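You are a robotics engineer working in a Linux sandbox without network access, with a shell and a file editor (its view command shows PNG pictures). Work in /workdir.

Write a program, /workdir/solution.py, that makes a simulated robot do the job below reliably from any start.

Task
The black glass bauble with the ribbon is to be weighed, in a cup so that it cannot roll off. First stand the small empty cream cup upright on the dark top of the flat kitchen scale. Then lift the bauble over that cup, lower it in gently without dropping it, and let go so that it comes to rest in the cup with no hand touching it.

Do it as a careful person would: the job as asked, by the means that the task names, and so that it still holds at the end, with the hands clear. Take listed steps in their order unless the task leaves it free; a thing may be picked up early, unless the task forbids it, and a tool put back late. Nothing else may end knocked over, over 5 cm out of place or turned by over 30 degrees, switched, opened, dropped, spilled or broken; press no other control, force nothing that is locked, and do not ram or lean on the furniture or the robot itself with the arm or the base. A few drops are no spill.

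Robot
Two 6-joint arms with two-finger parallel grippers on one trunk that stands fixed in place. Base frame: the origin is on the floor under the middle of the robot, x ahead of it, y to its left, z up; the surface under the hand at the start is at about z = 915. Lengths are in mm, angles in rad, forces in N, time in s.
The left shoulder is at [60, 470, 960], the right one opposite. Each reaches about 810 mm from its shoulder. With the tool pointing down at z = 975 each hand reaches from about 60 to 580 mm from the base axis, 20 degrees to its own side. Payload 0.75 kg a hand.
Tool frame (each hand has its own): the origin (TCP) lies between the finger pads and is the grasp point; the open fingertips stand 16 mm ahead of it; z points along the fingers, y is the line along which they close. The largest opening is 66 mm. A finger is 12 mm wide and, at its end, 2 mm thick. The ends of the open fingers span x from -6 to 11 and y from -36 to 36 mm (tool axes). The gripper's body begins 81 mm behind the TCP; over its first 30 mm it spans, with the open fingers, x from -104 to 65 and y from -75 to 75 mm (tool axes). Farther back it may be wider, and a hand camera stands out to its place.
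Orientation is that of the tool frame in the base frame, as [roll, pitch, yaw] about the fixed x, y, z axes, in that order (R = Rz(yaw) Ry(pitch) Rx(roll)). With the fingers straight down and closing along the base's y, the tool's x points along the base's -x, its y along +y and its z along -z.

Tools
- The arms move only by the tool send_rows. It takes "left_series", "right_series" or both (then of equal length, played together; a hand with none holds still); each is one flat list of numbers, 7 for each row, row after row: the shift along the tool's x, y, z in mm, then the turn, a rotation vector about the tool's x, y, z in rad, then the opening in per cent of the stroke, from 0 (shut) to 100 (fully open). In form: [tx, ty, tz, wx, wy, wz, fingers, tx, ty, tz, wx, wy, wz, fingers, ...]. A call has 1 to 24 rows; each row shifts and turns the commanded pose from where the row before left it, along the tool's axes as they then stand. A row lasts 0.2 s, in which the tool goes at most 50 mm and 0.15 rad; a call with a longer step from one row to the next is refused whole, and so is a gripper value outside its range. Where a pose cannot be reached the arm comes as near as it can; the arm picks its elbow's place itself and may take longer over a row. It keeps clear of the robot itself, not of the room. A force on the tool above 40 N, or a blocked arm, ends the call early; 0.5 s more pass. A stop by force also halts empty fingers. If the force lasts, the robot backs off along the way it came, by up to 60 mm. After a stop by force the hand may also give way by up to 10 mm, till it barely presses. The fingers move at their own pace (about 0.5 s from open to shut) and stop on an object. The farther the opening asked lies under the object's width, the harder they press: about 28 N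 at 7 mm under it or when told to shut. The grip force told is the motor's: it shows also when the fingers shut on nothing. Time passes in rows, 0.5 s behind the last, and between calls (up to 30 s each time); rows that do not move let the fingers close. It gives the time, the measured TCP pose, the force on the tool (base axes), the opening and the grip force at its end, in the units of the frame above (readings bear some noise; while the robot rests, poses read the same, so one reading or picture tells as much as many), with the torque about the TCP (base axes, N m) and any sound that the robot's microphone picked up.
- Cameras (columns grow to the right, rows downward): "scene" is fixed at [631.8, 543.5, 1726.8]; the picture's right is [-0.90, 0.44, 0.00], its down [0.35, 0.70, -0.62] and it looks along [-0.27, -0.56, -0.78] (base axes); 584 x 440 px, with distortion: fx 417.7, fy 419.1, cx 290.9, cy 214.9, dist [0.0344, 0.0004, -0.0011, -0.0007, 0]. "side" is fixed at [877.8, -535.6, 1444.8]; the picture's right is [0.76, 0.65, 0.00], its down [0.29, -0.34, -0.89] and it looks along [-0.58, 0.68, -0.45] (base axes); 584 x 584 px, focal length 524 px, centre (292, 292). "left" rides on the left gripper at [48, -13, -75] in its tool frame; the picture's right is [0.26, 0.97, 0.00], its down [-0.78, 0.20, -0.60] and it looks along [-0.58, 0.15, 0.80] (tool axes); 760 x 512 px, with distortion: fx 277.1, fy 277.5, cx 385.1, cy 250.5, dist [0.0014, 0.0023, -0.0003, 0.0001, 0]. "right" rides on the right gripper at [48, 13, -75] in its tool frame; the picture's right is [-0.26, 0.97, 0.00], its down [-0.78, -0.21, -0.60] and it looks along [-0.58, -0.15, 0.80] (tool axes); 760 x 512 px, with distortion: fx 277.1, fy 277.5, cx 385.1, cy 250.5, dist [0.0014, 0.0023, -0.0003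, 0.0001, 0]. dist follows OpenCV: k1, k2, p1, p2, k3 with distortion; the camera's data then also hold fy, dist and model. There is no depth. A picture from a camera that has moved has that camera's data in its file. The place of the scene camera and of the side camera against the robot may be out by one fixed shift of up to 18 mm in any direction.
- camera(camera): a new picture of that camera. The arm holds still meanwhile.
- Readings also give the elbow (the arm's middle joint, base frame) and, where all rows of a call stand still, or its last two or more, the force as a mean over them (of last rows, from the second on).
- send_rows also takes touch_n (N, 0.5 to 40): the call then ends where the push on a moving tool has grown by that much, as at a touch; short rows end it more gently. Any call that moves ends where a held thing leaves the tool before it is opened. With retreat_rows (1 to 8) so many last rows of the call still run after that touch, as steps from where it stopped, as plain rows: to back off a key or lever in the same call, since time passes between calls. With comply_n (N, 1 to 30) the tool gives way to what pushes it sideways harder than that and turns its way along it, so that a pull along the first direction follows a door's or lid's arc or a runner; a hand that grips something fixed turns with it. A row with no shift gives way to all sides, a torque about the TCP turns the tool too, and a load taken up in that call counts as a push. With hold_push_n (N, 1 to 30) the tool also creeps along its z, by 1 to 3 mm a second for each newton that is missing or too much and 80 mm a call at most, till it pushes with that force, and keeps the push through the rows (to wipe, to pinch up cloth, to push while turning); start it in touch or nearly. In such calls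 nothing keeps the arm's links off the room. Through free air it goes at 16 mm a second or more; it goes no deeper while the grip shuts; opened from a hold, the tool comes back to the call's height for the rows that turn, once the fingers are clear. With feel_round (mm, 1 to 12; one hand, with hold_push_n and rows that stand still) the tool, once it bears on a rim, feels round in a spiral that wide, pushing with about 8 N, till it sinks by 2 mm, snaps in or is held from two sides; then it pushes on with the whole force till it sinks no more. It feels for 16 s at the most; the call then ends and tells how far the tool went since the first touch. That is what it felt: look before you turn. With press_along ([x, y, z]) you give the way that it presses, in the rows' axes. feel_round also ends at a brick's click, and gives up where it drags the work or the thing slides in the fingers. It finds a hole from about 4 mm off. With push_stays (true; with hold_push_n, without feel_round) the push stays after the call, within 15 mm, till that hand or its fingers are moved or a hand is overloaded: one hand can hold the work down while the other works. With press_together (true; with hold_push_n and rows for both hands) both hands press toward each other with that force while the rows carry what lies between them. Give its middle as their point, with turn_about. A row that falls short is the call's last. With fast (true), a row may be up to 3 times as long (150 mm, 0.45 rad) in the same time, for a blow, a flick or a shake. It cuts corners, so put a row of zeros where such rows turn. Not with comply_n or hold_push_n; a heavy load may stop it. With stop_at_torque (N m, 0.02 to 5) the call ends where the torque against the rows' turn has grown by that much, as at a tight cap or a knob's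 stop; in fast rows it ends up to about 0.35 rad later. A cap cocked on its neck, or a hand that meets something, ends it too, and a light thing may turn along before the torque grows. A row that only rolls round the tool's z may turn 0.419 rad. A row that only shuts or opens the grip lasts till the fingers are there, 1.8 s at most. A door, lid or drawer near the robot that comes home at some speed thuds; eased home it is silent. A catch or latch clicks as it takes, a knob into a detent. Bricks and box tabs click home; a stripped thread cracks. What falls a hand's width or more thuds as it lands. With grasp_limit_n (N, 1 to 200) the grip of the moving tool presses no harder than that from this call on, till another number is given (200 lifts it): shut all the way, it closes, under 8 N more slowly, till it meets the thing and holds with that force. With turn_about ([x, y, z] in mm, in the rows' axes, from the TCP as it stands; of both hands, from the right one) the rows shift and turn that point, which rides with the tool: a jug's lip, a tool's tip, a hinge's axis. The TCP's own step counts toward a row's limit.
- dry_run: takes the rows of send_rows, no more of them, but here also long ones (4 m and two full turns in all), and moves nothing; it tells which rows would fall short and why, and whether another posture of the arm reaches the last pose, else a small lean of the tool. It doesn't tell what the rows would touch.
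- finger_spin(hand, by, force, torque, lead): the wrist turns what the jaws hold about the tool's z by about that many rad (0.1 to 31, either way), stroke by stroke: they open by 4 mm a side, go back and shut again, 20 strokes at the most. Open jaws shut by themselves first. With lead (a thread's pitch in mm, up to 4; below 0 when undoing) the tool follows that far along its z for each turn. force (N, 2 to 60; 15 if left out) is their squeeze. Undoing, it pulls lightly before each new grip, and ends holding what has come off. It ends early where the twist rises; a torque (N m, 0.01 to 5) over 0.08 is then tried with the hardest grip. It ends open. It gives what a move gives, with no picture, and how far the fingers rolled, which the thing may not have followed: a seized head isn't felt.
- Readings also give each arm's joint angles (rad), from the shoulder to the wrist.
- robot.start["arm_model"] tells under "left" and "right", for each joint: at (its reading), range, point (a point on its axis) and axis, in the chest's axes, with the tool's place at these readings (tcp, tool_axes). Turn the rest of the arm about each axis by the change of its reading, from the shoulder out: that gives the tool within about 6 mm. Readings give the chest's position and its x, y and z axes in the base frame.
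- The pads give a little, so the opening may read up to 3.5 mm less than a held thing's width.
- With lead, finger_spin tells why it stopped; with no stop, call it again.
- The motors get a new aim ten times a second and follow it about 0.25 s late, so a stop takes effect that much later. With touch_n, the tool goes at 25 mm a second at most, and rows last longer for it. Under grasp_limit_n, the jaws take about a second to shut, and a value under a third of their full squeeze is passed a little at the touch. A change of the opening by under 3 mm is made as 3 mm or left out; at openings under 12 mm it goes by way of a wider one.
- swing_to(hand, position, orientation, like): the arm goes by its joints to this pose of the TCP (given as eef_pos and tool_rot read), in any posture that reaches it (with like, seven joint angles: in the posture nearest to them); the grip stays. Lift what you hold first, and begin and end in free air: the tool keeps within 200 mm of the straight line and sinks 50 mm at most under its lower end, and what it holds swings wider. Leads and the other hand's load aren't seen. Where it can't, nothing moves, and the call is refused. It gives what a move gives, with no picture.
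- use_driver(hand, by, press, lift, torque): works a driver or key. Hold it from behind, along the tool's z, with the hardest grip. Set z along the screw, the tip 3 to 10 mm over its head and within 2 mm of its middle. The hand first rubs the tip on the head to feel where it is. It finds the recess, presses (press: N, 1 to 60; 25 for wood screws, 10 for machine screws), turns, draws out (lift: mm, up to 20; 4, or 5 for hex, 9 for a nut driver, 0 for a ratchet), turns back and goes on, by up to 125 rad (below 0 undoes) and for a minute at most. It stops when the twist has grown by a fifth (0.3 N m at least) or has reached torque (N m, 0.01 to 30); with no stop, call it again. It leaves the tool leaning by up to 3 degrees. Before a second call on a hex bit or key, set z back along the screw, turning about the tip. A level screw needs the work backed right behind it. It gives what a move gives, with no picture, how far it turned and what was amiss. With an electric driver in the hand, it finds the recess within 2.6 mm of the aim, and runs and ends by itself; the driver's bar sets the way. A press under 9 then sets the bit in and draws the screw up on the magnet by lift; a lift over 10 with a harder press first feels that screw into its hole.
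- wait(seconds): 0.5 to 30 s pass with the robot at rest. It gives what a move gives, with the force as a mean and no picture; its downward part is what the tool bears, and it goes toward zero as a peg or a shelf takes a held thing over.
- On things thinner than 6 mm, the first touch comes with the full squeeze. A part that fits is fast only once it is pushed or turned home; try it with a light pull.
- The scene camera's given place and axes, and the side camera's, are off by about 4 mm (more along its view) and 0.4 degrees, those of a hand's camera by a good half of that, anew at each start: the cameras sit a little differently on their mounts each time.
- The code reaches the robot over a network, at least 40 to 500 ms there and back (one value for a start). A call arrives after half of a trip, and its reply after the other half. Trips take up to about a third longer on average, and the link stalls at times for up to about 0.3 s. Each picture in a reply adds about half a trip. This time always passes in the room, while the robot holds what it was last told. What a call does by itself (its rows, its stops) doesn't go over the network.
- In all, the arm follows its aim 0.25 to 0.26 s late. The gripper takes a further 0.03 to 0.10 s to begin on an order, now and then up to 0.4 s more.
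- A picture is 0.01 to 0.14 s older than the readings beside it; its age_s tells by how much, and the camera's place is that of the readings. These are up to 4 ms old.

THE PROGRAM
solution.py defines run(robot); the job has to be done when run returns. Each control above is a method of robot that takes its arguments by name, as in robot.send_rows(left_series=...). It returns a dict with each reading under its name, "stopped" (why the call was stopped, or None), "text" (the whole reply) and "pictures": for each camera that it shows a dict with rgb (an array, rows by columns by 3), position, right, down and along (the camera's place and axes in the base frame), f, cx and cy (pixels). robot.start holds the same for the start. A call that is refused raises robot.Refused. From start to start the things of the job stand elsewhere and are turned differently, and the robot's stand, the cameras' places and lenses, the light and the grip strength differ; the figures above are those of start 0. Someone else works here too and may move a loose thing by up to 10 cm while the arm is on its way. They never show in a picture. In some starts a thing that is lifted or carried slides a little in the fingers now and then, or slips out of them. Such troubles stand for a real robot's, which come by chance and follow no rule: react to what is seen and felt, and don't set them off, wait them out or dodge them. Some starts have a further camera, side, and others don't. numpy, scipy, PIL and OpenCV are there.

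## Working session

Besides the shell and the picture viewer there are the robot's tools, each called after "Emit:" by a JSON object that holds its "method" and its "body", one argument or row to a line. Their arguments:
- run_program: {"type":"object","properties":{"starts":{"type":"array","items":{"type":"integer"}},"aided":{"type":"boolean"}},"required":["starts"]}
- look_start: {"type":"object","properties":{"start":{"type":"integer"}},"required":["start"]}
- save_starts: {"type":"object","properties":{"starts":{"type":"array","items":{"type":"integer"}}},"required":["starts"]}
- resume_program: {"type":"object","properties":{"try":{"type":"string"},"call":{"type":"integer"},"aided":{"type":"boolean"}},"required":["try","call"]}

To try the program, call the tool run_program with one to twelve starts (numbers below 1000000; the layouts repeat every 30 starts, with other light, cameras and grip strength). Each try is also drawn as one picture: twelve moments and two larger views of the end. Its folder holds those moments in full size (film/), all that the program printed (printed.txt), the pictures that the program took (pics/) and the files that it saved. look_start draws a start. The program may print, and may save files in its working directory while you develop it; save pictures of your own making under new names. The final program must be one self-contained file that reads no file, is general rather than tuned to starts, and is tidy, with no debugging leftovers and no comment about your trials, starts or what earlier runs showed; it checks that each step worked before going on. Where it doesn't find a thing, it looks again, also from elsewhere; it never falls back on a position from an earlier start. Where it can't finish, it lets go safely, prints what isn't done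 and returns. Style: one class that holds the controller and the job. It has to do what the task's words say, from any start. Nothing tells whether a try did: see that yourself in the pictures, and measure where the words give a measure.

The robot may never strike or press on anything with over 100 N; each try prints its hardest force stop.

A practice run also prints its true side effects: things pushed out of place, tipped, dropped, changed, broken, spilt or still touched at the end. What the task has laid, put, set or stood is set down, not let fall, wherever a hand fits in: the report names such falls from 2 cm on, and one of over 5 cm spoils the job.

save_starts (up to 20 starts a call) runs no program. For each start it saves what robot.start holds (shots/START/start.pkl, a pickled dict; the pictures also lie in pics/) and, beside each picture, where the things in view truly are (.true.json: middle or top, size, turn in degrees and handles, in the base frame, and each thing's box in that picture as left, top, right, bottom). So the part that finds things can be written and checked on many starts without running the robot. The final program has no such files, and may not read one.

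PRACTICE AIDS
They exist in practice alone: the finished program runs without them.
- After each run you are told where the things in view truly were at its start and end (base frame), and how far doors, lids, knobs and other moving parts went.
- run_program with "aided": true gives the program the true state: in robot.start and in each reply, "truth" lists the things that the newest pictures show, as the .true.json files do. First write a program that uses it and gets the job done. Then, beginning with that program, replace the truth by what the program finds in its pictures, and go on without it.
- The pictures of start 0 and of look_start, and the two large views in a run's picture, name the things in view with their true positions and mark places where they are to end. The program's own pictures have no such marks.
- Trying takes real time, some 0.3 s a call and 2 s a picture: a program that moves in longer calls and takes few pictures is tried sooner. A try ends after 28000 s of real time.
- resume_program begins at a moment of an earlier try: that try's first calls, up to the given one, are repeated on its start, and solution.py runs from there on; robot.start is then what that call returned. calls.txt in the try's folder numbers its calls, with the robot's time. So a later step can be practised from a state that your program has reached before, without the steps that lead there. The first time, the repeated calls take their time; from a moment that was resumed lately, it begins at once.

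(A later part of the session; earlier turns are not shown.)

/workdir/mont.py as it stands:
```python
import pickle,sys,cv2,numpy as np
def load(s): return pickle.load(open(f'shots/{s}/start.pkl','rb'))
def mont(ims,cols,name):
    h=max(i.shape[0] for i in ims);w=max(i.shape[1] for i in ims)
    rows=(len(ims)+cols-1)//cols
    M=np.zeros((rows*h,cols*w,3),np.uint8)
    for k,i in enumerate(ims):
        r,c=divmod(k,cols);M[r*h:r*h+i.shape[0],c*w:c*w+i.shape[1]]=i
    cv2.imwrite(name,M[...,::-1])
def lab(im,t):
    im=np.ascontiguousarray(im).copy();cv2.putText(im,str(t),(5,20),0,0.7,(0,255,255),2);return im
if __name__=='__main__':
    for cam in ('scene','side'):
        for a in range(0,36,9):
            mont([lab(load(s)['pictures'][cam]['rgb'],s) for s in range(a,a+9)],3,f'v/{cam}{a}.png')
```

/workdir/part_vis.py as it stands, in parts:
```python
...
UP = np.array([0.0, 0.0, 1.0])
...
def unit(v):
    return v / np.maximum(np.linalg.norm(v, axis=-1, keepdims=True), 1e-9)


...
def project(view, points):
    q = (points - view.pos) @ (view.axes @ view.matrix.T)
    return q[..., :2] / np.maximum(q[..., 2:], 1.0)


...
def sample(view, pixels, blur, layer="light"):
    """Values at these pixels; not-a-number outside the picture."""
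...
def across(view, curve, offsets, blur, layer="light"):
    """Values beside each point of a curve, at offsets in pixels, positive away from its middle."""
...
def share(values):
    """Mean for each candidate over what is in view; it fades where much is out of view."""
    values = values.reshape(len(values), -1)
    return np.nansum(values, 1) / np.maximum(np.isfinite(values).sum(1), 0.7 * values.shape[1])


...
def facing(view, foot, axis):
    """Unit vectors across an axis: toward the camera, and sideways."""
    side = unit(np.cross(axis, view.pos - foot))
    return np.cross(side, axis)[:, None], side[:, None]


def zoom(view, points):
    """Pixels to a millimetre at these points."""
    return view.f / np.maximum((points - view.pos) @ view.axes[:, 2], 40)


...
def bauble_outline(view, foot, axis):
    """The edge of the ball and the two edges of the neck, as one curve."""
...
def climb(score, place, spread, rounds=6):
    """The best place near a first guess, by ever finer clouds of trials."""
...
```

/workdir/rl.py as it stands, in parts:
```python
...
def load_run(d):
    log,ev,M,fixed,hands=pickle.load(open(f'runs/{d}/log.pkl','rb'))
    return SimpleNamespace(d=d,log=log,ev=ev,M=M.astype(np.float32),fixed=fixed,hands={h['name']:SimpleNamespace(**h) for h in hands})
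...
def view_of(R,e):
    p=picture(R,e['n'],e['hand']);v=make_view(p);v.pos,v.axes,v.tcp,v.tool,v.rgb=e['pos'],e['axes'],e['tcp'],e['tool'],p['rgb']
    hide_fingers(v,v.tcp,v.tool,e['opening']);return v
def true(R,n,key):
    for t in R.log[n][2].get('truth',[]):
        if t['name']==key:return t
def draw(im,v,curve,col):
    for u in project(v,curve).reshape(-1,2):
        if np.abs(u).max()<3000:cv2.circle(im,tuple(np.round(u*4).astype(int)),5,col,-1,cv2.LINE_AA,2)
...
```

View /workdir/v/a.png

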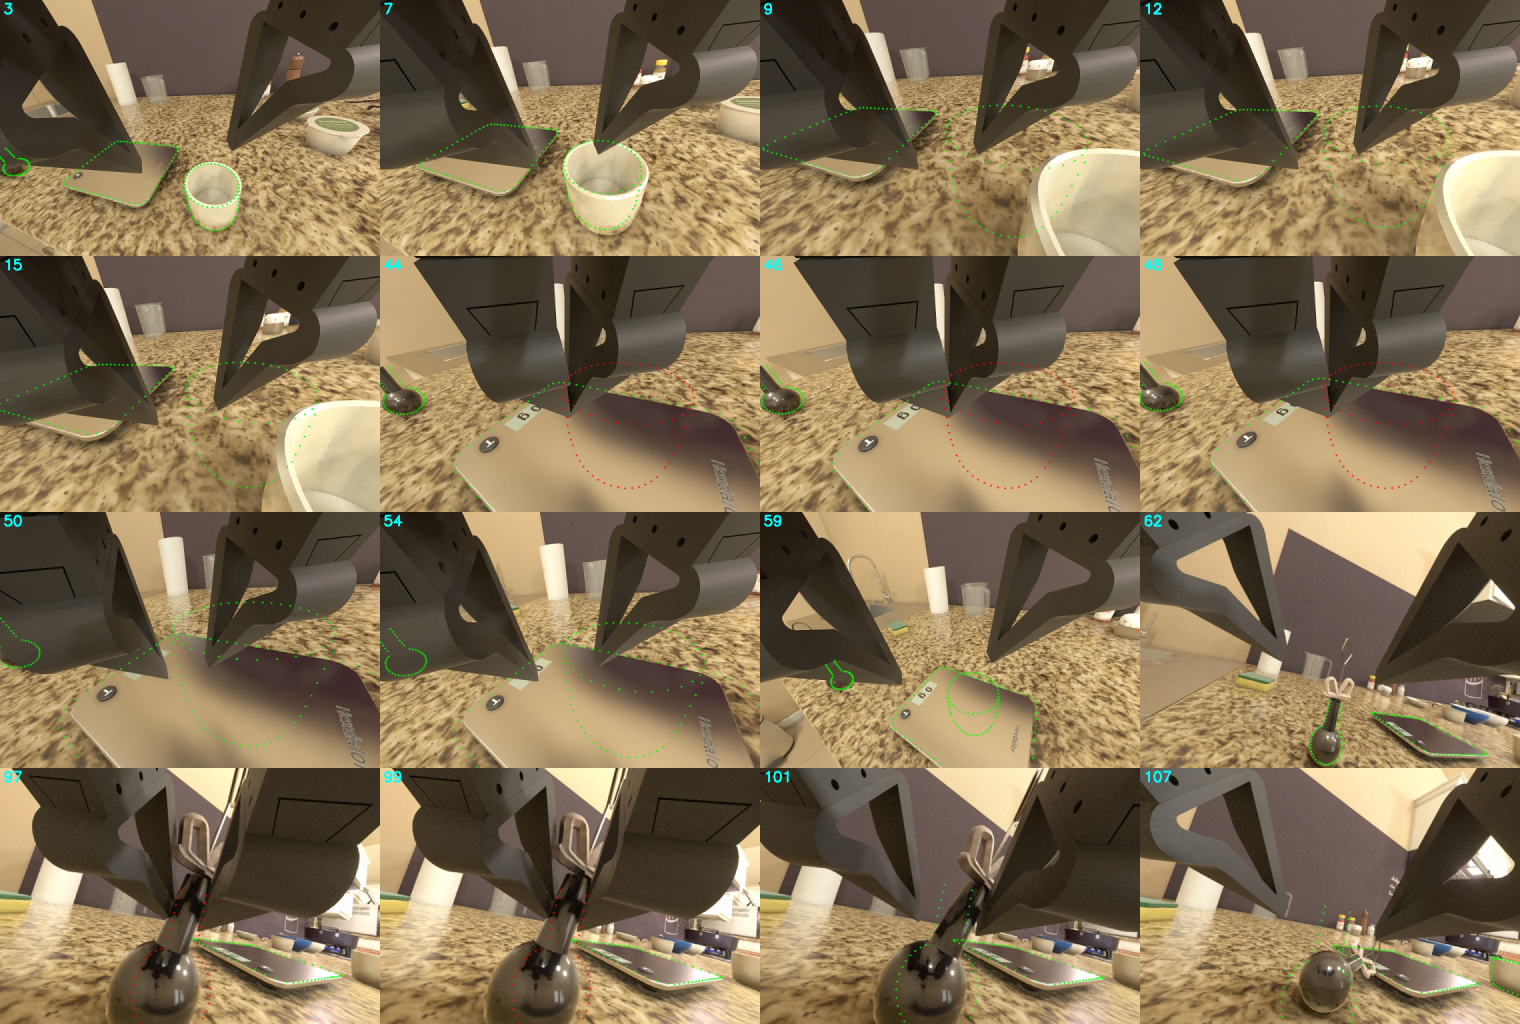

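```bash
cd /workdir
python - <<'E'
from rl import *
ims=[]
for d in('007_start2','007_start10'):
    R=load_run(d)
    for e in R.ev:
        if e['n'] in(76,78):
            v=view_of(R,e);im=(255*(v.rgb/255.)**0.55).astype(np.uint8)
            p=e['places']['bauble'];draw(im,v,p[:3]+np.arange(0,130,10)[:,None]*UP,(0,255,0))
            ims.append(cv2.resize(im[::-1,::-1][60:512,250:510],None,fx=1.7,fy=1.7,interpolation=cv2.INTER_CUBIC));print(true(R,e['n'],'glass bauble'))
mont(ims,4,'v/a.png')
E
```

```text
{'name': 'glass bauble', 'centre': [432.0, 262.0, 1005.0], 'size': [45.0, 45.0, 181.0], 'yaw': 38.0, 'tilt': 0, 'foot_top_z': [915.0, 1096.0]}
{'name': 'glass bauble', 'centre': [430.0, 258.0, 1005.0], 'size': [45.0, 45.0, 181.0], 'yaw': 54.0, 'tilt': 9, 'foot_top_z': [911.0, 1099.0]}
{'name': 'glass bauble', 'centre': [538.0, 250.0, 1005.0], 'size': [45.0, 45.0, 181.0], 'yaw': -176.0, 'tilt': 0, 'foot_top_z': [915.0, 1096.0]}
{'name': 'glass bauble', 'centre': [540.0, 256.0, 1006.0], 'size': [45.0, 45.0, 181.0], 'yaw': 161.0, 'tilt': 13, 'foot_top_z': [911.0, 1101.0]}
```

View /workdir/v/a.png

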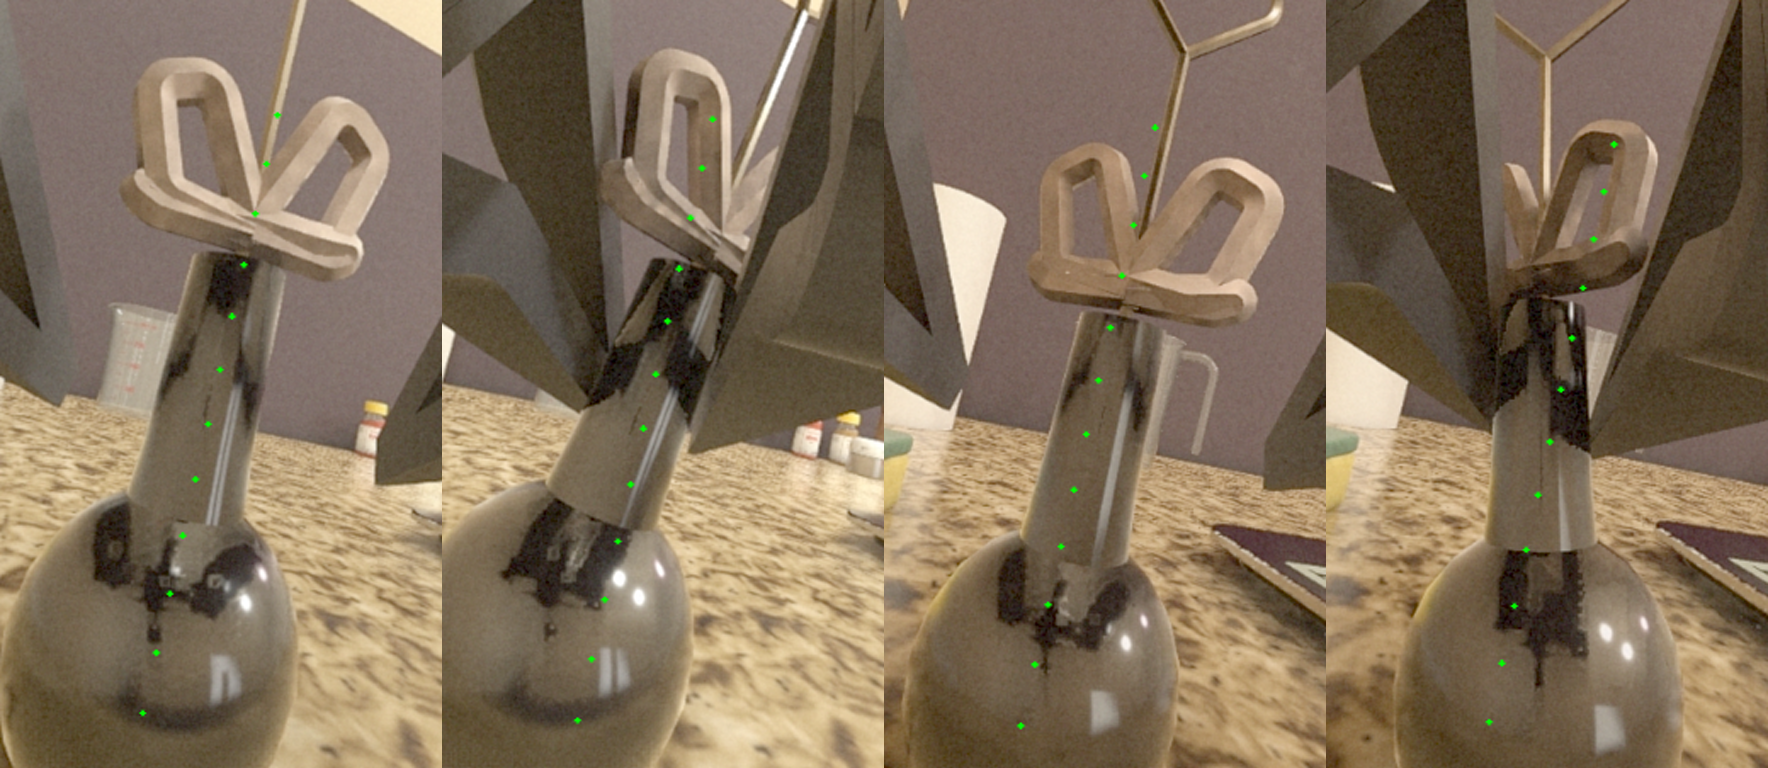

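```bash
cd /workdir && cat > t19.py <<'E'
from rl import *
# neck profile and ball-only fit in close views
def ball(v,P,w=1.0):
    f,a=P[:,:3],unit(P[:,3:]);k=zoom(v,f+30*a);c=bauble_outline(v,f,a)[:,7:39]
    i,o=across(v,c,[-w*k,w*k],.4*w*np.median(k));return share(np.tanh((o-i)/.3))
for d,ns in(('007_start2',(66,68,70,72,76)),('007_start10',(67,70,73,76))):
    R=load_run(d)
    for e in R.ev:
        if e['n'] in ns:
            v=view_of(R,e);p,q=climb(lambda P:ball(v,P,2),e['places']['bauble'],[2,2,2,0,0,0]);p,q=climb(lambda P:ball(v,P,.7),p,[1,1,1,0,0,0],8)
            _,side=facing(v,p[None,:3],UP);side=side[0,0];out=[]
            for h in(46,52,58,64,70,76):
                s=np.arange(-14,14,.1);I=sample(v,project(v,p[:3]+(h+np.arange(-2,3))[:,None,None]*UP+s[:,None]*side),.7).mean(0);g=np.abs(np.gradient(I))
                a=s[np.nan_to_num(np.where(s<-5.5,g,0)).argmax()];b=s[np.nan_to_num(np.where(s>5.5,g,0)).argmax()];out.append('%4.1f/%4.1f'%((b-a)/2,(a+b)/2))
            print(d,e['n'],p[:3],e['places']['bauble'][:3],'%.2f'%q,*out)
E
python t19.py
```

```text
007_start2 66 [433.15 264.39 910.65] [423.64 268.46 916.26] 0.54  9.9/-1.0  8.7/ 0.8  8.2/ 0.8  7.9/ 0.8  6.5/-0.5  7.6/ 0.8
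007_start2 68 [434.16 263.42 910.22] [431.91 263.27 910.3 ] 0.52 10.4/-1.5  8.7/ 0.3  8.4/ 0.4  8.0/ 0.3  7.8/ 0.4  7.7/ 0.5
007_start2 70 [440.19 261.47 910.46] [432.25 262.67 909.59] 0.70  8.0/-0.8  7.7/-0.9  9.1/ 0.9  7.1/-0.5  8.1/ 0.4  8.9/ 1.3
007_start2 72 [436.11 262.69 913.77] [441.83 258.85 909.48] 0.81  7.6/-1.8  7.2/-1.7  8.8/ 0.0  8.4/-0.4  8.3/-0.2  8.4/ 0.4
007_start2 76 [435.79 262.29 912.93] [439.94 259.96 911.44] 0.79  7.6/-1.9  7.3/-1.8  8.7/-0.1  8.6/-0.2  8.2/-0.5  8.5/ 0.2
007_start10 67 [553.63 262.23 913.9 ] [574.41 252.26 904.73] 0.69  9.4/-0.2  8.8/-0.2  8.7/-0.2  8.5/-0.1  8.3/-0.1  8.6/-0.5
007_start10 70 [551.5  263.38 913.45] [559.9  260.17 911.08] 0.71  9.1/-0.0  8.9/-0.0  8.4/-0.1  8.4/-0.1  8.1/-0.1  8.0/ 0.0
007_start10 73 [551.43 266.15 916.22] [558.02 259.59 911.6 ] 0.76  7.7/-2.1  9.1/ 0.1  8.9/ 0.1  8.6/ 0.4  8.6/ 0.2  8.2/-0.1
007_start10 76 [554.81 261.55 914.04] [549.47 265.67 918.43] 0.69  9.7/-0.2  9.2/-0.2  8.9/-0.1  9.2/-0.5  8.5/ 0.1  8.6/ 0.1
```

```bash
cd /workdir && ls && cat build.sh && cat part_vis.py
```

```text
__pycache__
build.sh
calls.py
core.py
debug.py
ev.py
feat.py
feat_bauble.pkl
feat_cup.pkl
jl.py
mont.py
mv0.pkl
mv1.pkl
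neg.py
o0.txt
o1.txt
part_job.py
part_vis.py
pics
reg.py
rl.py
runs
sc0.npy
sc1.npy
shots
solution.py
start0
summ.py
t1.py
t10.py
t11.py
t12.py
t13.py
t14.py
t15.py
t16.py
t17.py
t18.py
t19.py
t2.py
t3.py
t4.py
t5.py
t6.py
t7.py
t8.py
t9.py
util.py
v
vis.py
cd /workdir; cat part_vis.py part_job.py > core.py; cat core.py debug.py > solution.py; python -m py_compile solution.py && echo built
from types import SimpleNamespace

import cv2
import numpy as np
from scipy.optimize import least_squares
from scipy.spatial.transform import Rotation

UP = np.array([0.0, 0.0, 1.0])
COUNTER = 915.0
CUP_RADIUS, CUP_HEIGHT, CUP_WALL, CUP_FLOOR = 39.5, 66.0, 3.6, 5.0
BALL_RADIUS = 22.5
SCALE_HALF, SCALE_HEIGHT = np.array([85.0, 110.0]), 18.0
MAP_CELL, MAP_ORIGIN, MAP_SHAPE = 2.0, np.array([150.0, -750.0]), (450, 750)


def unit(v):
    return v / np.maximum(np.linalg.norm(v, axis=-1, keepdims=True), 1e-9)


def make_view(picture):
    """A picture freed of distortion, as log brightness and tints, with its camera."""
    matrix = np.array([[picture["f"], 0, picture["cx"]],
                       [0, picture.get("fy", picture["f"]), picture["cy"]], [0, 0, 1]], float)
    rgb = np.asarray(picture["rgb"], np.float32)
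    maps = cv2.initUndistortRectifyMap(matrix, np.array(picture.get("dist", np.zeros(5)), float),
                                       None, matrix, rgb.shape[1::-1], cv2.CV_32FC1)
    rgb = cv2.remap(rgb, *maps, cv2.INTER_CUBIC, borderMode=cv2.BORDER_REPLICATE)
    red, green, blue = cv2.split(np.log(np.maximum(rgb, 0) + 12))
    u, _, vt = np.linalg.svd(np.c_[picture["right"], picture["down"], picture["along"]])
    return SimpleNamespace(
        matrix=matrix, f=matrix[0, 0], pos=np.array(picture["position"], float), axes=u @ vt,
        layers={"light": 0.35 * red + 0.5 * green + 0.15 * blue, "green": green - 0.75 * red - 0.25 * blue},
        blurred={})


def project(view, points):
    q = (points - view.pos) @ (view.axes @ view.matrix.T)
    return q[..., :2] / np.maximum(q[..., 2:], 1.0)


def in_view(view, places):
    pixels = project(view, places[..., :3] + 30 * UP)
    ahead = (places[..., :3] - view.pos) @ view.axes[:, 2] > 40
    return ahead & np.all((pixels > 0) & (pixels < view.layers["light"].shape[::-1]), -1)


def sample(view, pixels, blur, layer="light"):
    """Values at these pixels; not-a-number outside the picture."""
    key = layer, round(2 * np.log2(max(blur, 0.5)))
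    if key not in view.blurred:
        view.blurred[key] = cv2.GaussianBlur(view.layers[layer], (0, 0), 2 ** (key[1] / 2))
    grid = np.clip(pixels, -9, 9999).astype(np.float32).reshape(len(pixels), -1, 2)
    return cv2.remap(view.blurred[key], grid, None, cv2.INTER_LINEAR,
                     borderValue=np.nan).reshape(pixels.shape[:-1])


def across(view, curve, offsets, blur, layer="light"):
    """Values beside each point of a curve, at offsets in pixels, positive away from its middle."""
    pixels = project(view, curve)
    normal = unit(np.gradient(pixels, axis=1))[..., ::-1] * [1, -1]
    turn = np.sum((pixels - pixels.mean(1, keepdims=True)) * normal, (1, 2))
    normal *= np.where(turn < 0, -1, 1)[:, None, None]
    return [sample(view, pixels + normal * np.reshape(o, (-1, 1, 1)), blur, layer) for o in offsets]


def share(values):
    """Mean for each candidate over what is in view; it fades where much is out of view."""
    values = values.reshape(len(values), -1)
    return np.nansum(values, 1) / np.maximum(np.isfinite(values).sum(1), 0.7 * values.shape[1])


def evenness(values, tolerance):
    return share(1 / (1 + (np.diff(values, axis=-1) / tolerance) ** 2))


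def facing(view, foot, axis):
    """Unit vectors across an axis: toward the camera, and sideways."""
    side = unit(np.cross(axis, view.pos - foot))
    return np.cross(side, axis)[:, None], side[:, None]


def zoom(view, points):
    """Pixels to a millimetre at these points."""
    return view.f / np.maximum((points - view.pos) @ view.axes[:, 2], 40)


def cup_likeness(view, places):
    foot, axis = places[:, :3], unit(places[:, 3:])
    front, side = facing(view, foot, axis)
    k = zoom(view, foot + 50 * axis)
    blur = 0.7 * np.median(k)

    def arc(radius, height, angles):
        return (foot + height * axis)[:, None] + radius * (
            np.cos(angles)[:, None] * front + np.sin(angles)[:, None] * side)

    whole = np.linspace(-3.08, 3.08, 48)
    width = np.maximum(3.2 * k, 1.8)
    lip = arc(CUP_RADIUS - CUP_WALL / 2, CUP_HEIGHT, whole)
    inner, top, outer, hollow = across(view, lip, [-width, 0 * width, width, -2 * width], blur)
    wall = np.stack([project(view, arc(CUP_RADIUS, h, np.linspace(-1.2, 1.2, 17))) for h in (22, 34, 46)], 1)
    within, beyond = across(view, cup_outline(view, foot, axis), [-0.7 * width, 0.7 * width], blur)
    mouth = project(view, arc(18, CUP_HEIGHT, whole[::4]))
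    label = share(sample(view, mouth, blur, "green") - sample(view, project(view, lip[:, ::4]), blur, "green"))
    return (3 * share(np.tanh((top - inner) / 0.1)) + share(np.tanh((top - outer) / 0.1))
            + 1.2 * share(np.tanh(np.abs(within - beyond) / 0.25))
            + evenness(hollow, 0.05) - evenness(top, 0.08) + 0.7 * evenness(sample(view, wall, blur), 0.05)
            + 0.7 * evenness(within, 0.05) - 0.4 * evenness(beyond, 0.05)
            + 0.7 * evenness(sample(view, mouth, blur), 0.08) - 2 * np.clip((label - 0.015) / 0.04, 0, 1))


CUP_PROFILE = np.array([[39, 60], [38.8, 52], [38.6, 44], [38.5, 36], [38.2, 28], [37.8, 20], [36.8, 13]])


def cup_outline(view, foot, axis):
    """The cup's two flanks and the near edge of its foot, as one curve."""
    front, side = facing(view, foot, axis)
    away = np.sum((view.pos - foot)[:, None] * front, -1)
    graze = np.arccos(np.clip(CUP_RADIUS / away, 0, 0.9))
    n = len(CUP_PROFILE)
    bend = np.linspace(-0.85, 0.85, 15)
    angles = graze * np.r_[-np.ones(n), bend, np.ones(n)]
    radius = np.r_[CUP_PROFILE[:, 0], 34 + 3 * bend ** 4, CUP_PROFILE[::-1, 0]]
    height = np.r_[CUP_PROFILE[:, 1], 4 + 6 * bend ** 4, CUP_PROFILE[::-1, 1]]
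    return foot[:, None] + height[:, None] * axis[:, None] + radius[:, None] * (
        np.cos(angles)[..., None] * front + np.sin(angles)[..., None] * side)


def bauble_outline(view, foot, axis):
    """The edge of the ball and the two edges of the neck, as one curve."""
    centre = foot + BALL_RADIUS * axis
    sight = centre - view.pos
    _, side = facing(view, centre, axis)
    down = np.cross(unit(sight)[:, None], side)
    down *= -np.sign(np.sum(down * axis[:, None], -1, keepdims=True))
    swell = 1 / np.sqrt(np.maximum(1 - BALL_RADIUS ** 2 / np.sum(sight ** 2, -1), 0.5))[:, None, None]
    angles = np.linspace(-2.55, 2.55, 32)[:, None]
    ball = centre[:, None] + BALL_RADIUS * swell * (np.cos(angles) * down + np.sin(angles) * side)
    heights = np.linspace(50, 80, 7)[:, None]
    spine, half = foot[:, None] + heights * axis[:, None], (10.6 - heights / 40) * side
    return np.concatenate([(spine - half)[:, ::-1], ball, spine + half], 1)


def bauble_likeness(view, places):
    foot, axis = places[:, :3], unit(places[:, 3:])
    k = zoom(view, foot + 30 * axis)
    blur = 0.7 * np.median(k)
    width = np.maximum(3 * k, 1.5)
    curve = bauble_outline(view, foot, axis)
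    deep, within, beyond, far = across(view, curve, [-3.5 * width, -width, width, 3.5 * width], blur)
    ball, neck = slice(7, 39), np.r_[0:7, 39:46]
    step = np.tanh((beyond - within) / 0.3)
    spine, bow = (sample(view, project(view, foot[:, None] + heights[:, None] * axis[:, None]), blur)
                  for heights in (np.linspace(40, 72, 8), np.linspace(90, 106, 5)))
    return (2 * share(step[:, ball]) + 1.5 * share(step[:, neck]) + share(np.tanh((far - deep)[:, ball] / 0.4))
            + 0.6 * evenness(spine, 0.06) - 2.2 * evenness(far[:, ball], 0.06)
            + 0.4 * share(np.tanh((bow - np.mean(spine, 1, keepdims=True)) / 0.4)))


def on_scale(places, points):
    """Points of the scale's top, given across it and toward its display."""
    ahead = unit(places[:, None, 3:])
    a, b = np.asarray(points, float).T[..., None]
    return places[:, None, :3] + a * np.cross(ahead, UP) + b * ahead + SCALE_HEIGHT * UP


def scale_outline():
    corner = 19
    angles = np.linspace(0, np.pi / 2, 4)
    a, b = SCALE_HALF - corner
    quarter = np.r_[np.c_[np.full(7, a + corner), np.linspace(6, b - 12, 7)],
                    np.c_[a + corner * np.cos(angles), b + corner * np.sin(angles)],
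                    np.c_[np.linspace(a - 12, 6, 5), np.full(5, b + corner)]]
    half = np.r_[quarter, quarter[::-1] * [-1, 1]]
    return np.r_[half, -half]


def scale_likeness(view, places):
    k = zoom(view, places[:, :3])
    blur = 0.7 * np.median(k)
    edge = scale_outline()
    width = np.maximum(1.8 * k, 1.2)

    def at(points):
        return sample(view, project(view, on_scale(places, points)), blur)

    within, beyond = across(view, on_scale(places, edge), [-width, width], blur)
    button = at([[-55, 80], [-49, 87], [-55, 94], [-61, 87]])
    around = at([[-55, 68], [-38, 87], [-55, 103], [-73, 87]])
    display = at(np.c_[np.linspace(-20, 20, 9), np.full(9, 87)])
    return (3 * share(np.tanh(np.abs(within - beyond) / 0.25)) + 0.5 * evenness(within, 0.05)
            + evenness(at(edge * (1 - 9 / SCALE_HALF)), 0.04) + evenness(at(edge * 0.5), 0.03)
            - 2 * evenness(at(edge * (1 + 10 / SCALE_HALF)), 0.05)
            + 0.7 * share(np.tanh(np.abs(around - button) / 0.25)) - 0.7 * evenness(display, 0.05))


def in_batches(function, places):
    return np.concatenate([function(places[i:i + 3000]) for i in range(0, len(places), 3000)])


def climb(score, place, spread, rounds=6):
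    """The best place near a first guess, by ever finer clouds of trials."""
    random = np.random.default_rng(0)
    free = np.flatnonzero(spread)
    count = 25 * len(free) ** 2
    shape = np.diag(np.asarray(spread, float)[free] ** 2)
    for _ in range(rounds):
        trials = np.tile(place, (count, 1))
        trials[1:, free] += random.multivariate_normal(np.zeros(len(free)), shape, count - 1)
        values = score(trials)
        best = np.argsort(-values)[:count // 10]
        place = trials[best[0]]
        steps = (trials[best] - place)[:, free]
        shape = 0.1 * shape + steps.T @ steps / len(steps)
    return place, values[best[0]]


def peaks(places, values, apart, count):
    chosen = []
    values = values.copy()
    while len(chosen) < count and values.max() > -np.inf:
        chosen.append(places[values.argmax()])
        values[np.linalg.norm(places[:, :2] - chosen[-1][:2], axis=1) < apart] = -np.inf
    return chosen


FINGER_HULL = np.array([[13, -2, 19], [13, 5, 19], [-8, -2, 19], [-8, 5, 19], [16, -2, -30], [19, 30, -35],
                        [19, 60, -50], [14, -2, -60], [-30, -2, -78], [-30, 70, -78], [19, 60, -75]], float)


def hide_fingers(view, tcp, axes, opening):
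    """Blank out the fingers in a hand camera's view."""
    for sign in (-1, 1):
        points = tcp + ((FINGER_HULL + [0, opening / 2, 0]) * [1, sign, 1]) @ axes.T
        hull = cv2.convexHull(project(view, points).astype(np.int32))
        for layer in view.layers.values():
            cv2.fillConvexPoly(layer, hull, np.nan)


def lens_error(view, tcp, axes, opening):
    """How far a hand's camera sits from its given place, in tool axes, told by the outline of the fingers."""
    corners = np.array([[-9.3, 0, -30], [-0.5, 0, 16], [9, 0, 16], [20, 12, -30]]) + [0, opening / 2, 0]
    edge = np.concatenate([np.linspace(a, b, n, endpoint=False)[1:]
                           for a, b, n in zip(corners, corners[1:], (14, 6, 14))])

    def sharpness(shifts, width):
        steps = [across(view, tcp + (edge * [1, sign, 1] - shifts[:, None]) @ axes.T, [-width, width], width / 1.5)
                 for sign in (-1, 1)]
        return sum(share(np.tanh((beyond - within) / 0.6)) for within, beyond in steps) / 2

    shift, _ = climb(lambda shifts: sharpness(shifts, 4), np.zeros(3), [2, 2, 3], 4)
    shift, quality = climb(lambda shifts: sharpness(shifts, 1.5), shift, [1, 1, 1], 5)
    return shift if quality > 0.3 and np.abs(shift).max() < 9 else np.zeros(3)


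def plan_view(view):
    """The counter's grain as this view shows it from above, and where it shows any."""
    half = MAP_CELL / 2
    corner = np.r_[MAP_ORIGIN - half / 2, COUNTER] - view.pos
    to_picture = view.matrix @ view.axes.T @ np.c_[[0, half, 0], [half, 0, 0], corner]
    fine = cv2.warpPerspective(view.layers["light"], to_picture, (2 * MAP_SHAPE[1], 2 * MAP_SHAPE[0]),
                               flags=cv2.INTER_LINEAR | cv2.WARP_INVERSE_MAP, borderValue=np.nan)
    light = cv2.resize(fine, MAP_SHAPE[::-1], interpolation=cv2.INTER_AREA)
    x = (MAP_ORIGIN[0] + MAP_CELL * np.arange(MAP_SHAPE[0]) - view.pos[0])[:, None]
    y = MAP_ORIGIN[1] + MAP_CELL * np.arange(MAP_SHAPE[1]) - view.pos[1]
    drop = view.pos[2] - COUNTER
    seen = (np.isfinite(light) & (np.hypot(x, y) < 6 * drop)
            & (x * view.axes[0, 2] + y * view.axes[1, 2] > drop * view.axes[2, 2]))
    light, weight = np.where(seen, light, 0).astype(np.float32), seen.astype(np.float32)
    sharp, soft = (cv2.GaussianBlur(light, (0, 0), s) / (cv2.GaussianBlur(weight, (0, 0), s) + 1e-6)
                   for s in (0.8, 4))
    return np.clip(sharp - soft, -0.3, 0.3) * weight, seen


def graininess(grain):
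    """Near 1 on the bare counter, near 0 on smooth things and out of view."""
    fine = grain - cv2.GaussianBlur(grain, (0, 0), 1.5)
    return cv2.GaussianBlur(np.minimum(np.abs(fine) / 0.015, 1), (0, 0), 4)


def grain_matches(grain, seen, counter_map, reach, eye):
    """Points of the counter as a view places them, and where the map has the same grain."""
    half = 11
    whole = cv2.erode(seen.astype(np.uint8), np.ones((2 * half + 1, 2 * half + 1), np.uint8)) > 0
    usable = whole & (graininess(grain) > 0.3)
    cells = np.argwhere(usable[half::half, half::half]) * half + half
    cells = cells[np.argsort(np.linalg.norm(MAP_ORIGIN + MAP_CELL * cells - eye[:2], axis=1))][:900]
    padded = np.pad(counter_map, reach)
    pairs = []
    for i, j in cells[::1 + len(cells) // 350]:
        span = 2 * (half + reach) + 1
        fit = cv2.matchTemplate(padded[i - half:, j - half:][:span, :span],
                                grain[i - half:i + half + 1, j - half:j + half + 1], cv2.TM_CCOEFF_NORMED)
        a, b = np.unravel_index(fit.argmax(), fit.shape)
        if fit[a, b] > 0.45 and 0 < a < 2 * reach and 0 < b < 2 * reach:
            shift = [n - reach + 0.5 * (low - high) / (low - 2 * top + high - 1e-9)
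                     for n, (low, top, high) in ((a, fit[a - 1:a + 2, b]), (b, fit[a, b - 1:b + 2]))]
            pairs.append([[i, j], [i + shift[0], j + shift[1]]])
    pairs = MAP_ORIGIN + MAP_CELL * np.reshape(pairs, (-1, 2, 2))
    pairs = np.concatenate([pairs, np.full((len(pairs), 2, 1), COUNTER)], -1)
    return pairs[:, 0], pairs[:, 1]


def register(view, counter_map):
    """Correct a view's camera pose by matching the counter's grain. Tells whether that worked."""
    given = view.pos, view.axes
    for reach, tolerance in ((36, 5.0), (8, 2.5), (3, 1.5)):
        placed, mapped = grain_matches(*plan_view(view), counter_map, reach, view.pos)
        pixels = project(view, placed)
        agree = None
        if len(pixels) >= 10:
            agree = cv2.solvePnPRansac(mapped, pixels, view.matrix, None, iterationsCount=600,
                                       reprojectionError=tolerance, flags=cv2.SOLVEPNP_AP3P)[3]
        if agree is None or len(agree) < (8 if reach > 8 else 15):
            view.pos, view.axes = given
            return False
        pos, axes, agree = view.pos, view.axes, agree.ravel()

        def misfit(change):
            view.pos, view.axes = pos + change[:3], Rotation.from_rotvec(change[3:] / 300).as_matrix() @ axes
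            return np.r_[(project(view, mapped[agree]) - pixels[agree]).ravel(), change / 40]

        misfit(least_squares(misfit, np.zeros(6), loss="soft_l1", f_scale=0.6).x)
    turn = Rotation.from_matrix(view.axes @ given[1].T).magnitude()
    if turn > 0.3 or np.linalg.norm(view.pos - given[0]) > 90:
        view.pos, view.axes = given
        return False
    return True


def extend_map(counter_map, view):
    """The map with its blank parts filled from a registered view."""
    grain, _ = plan_view(view)
    return np.where(graininess(grain) > graininess(counter_map) + 0.2, grain, counter_map)
```

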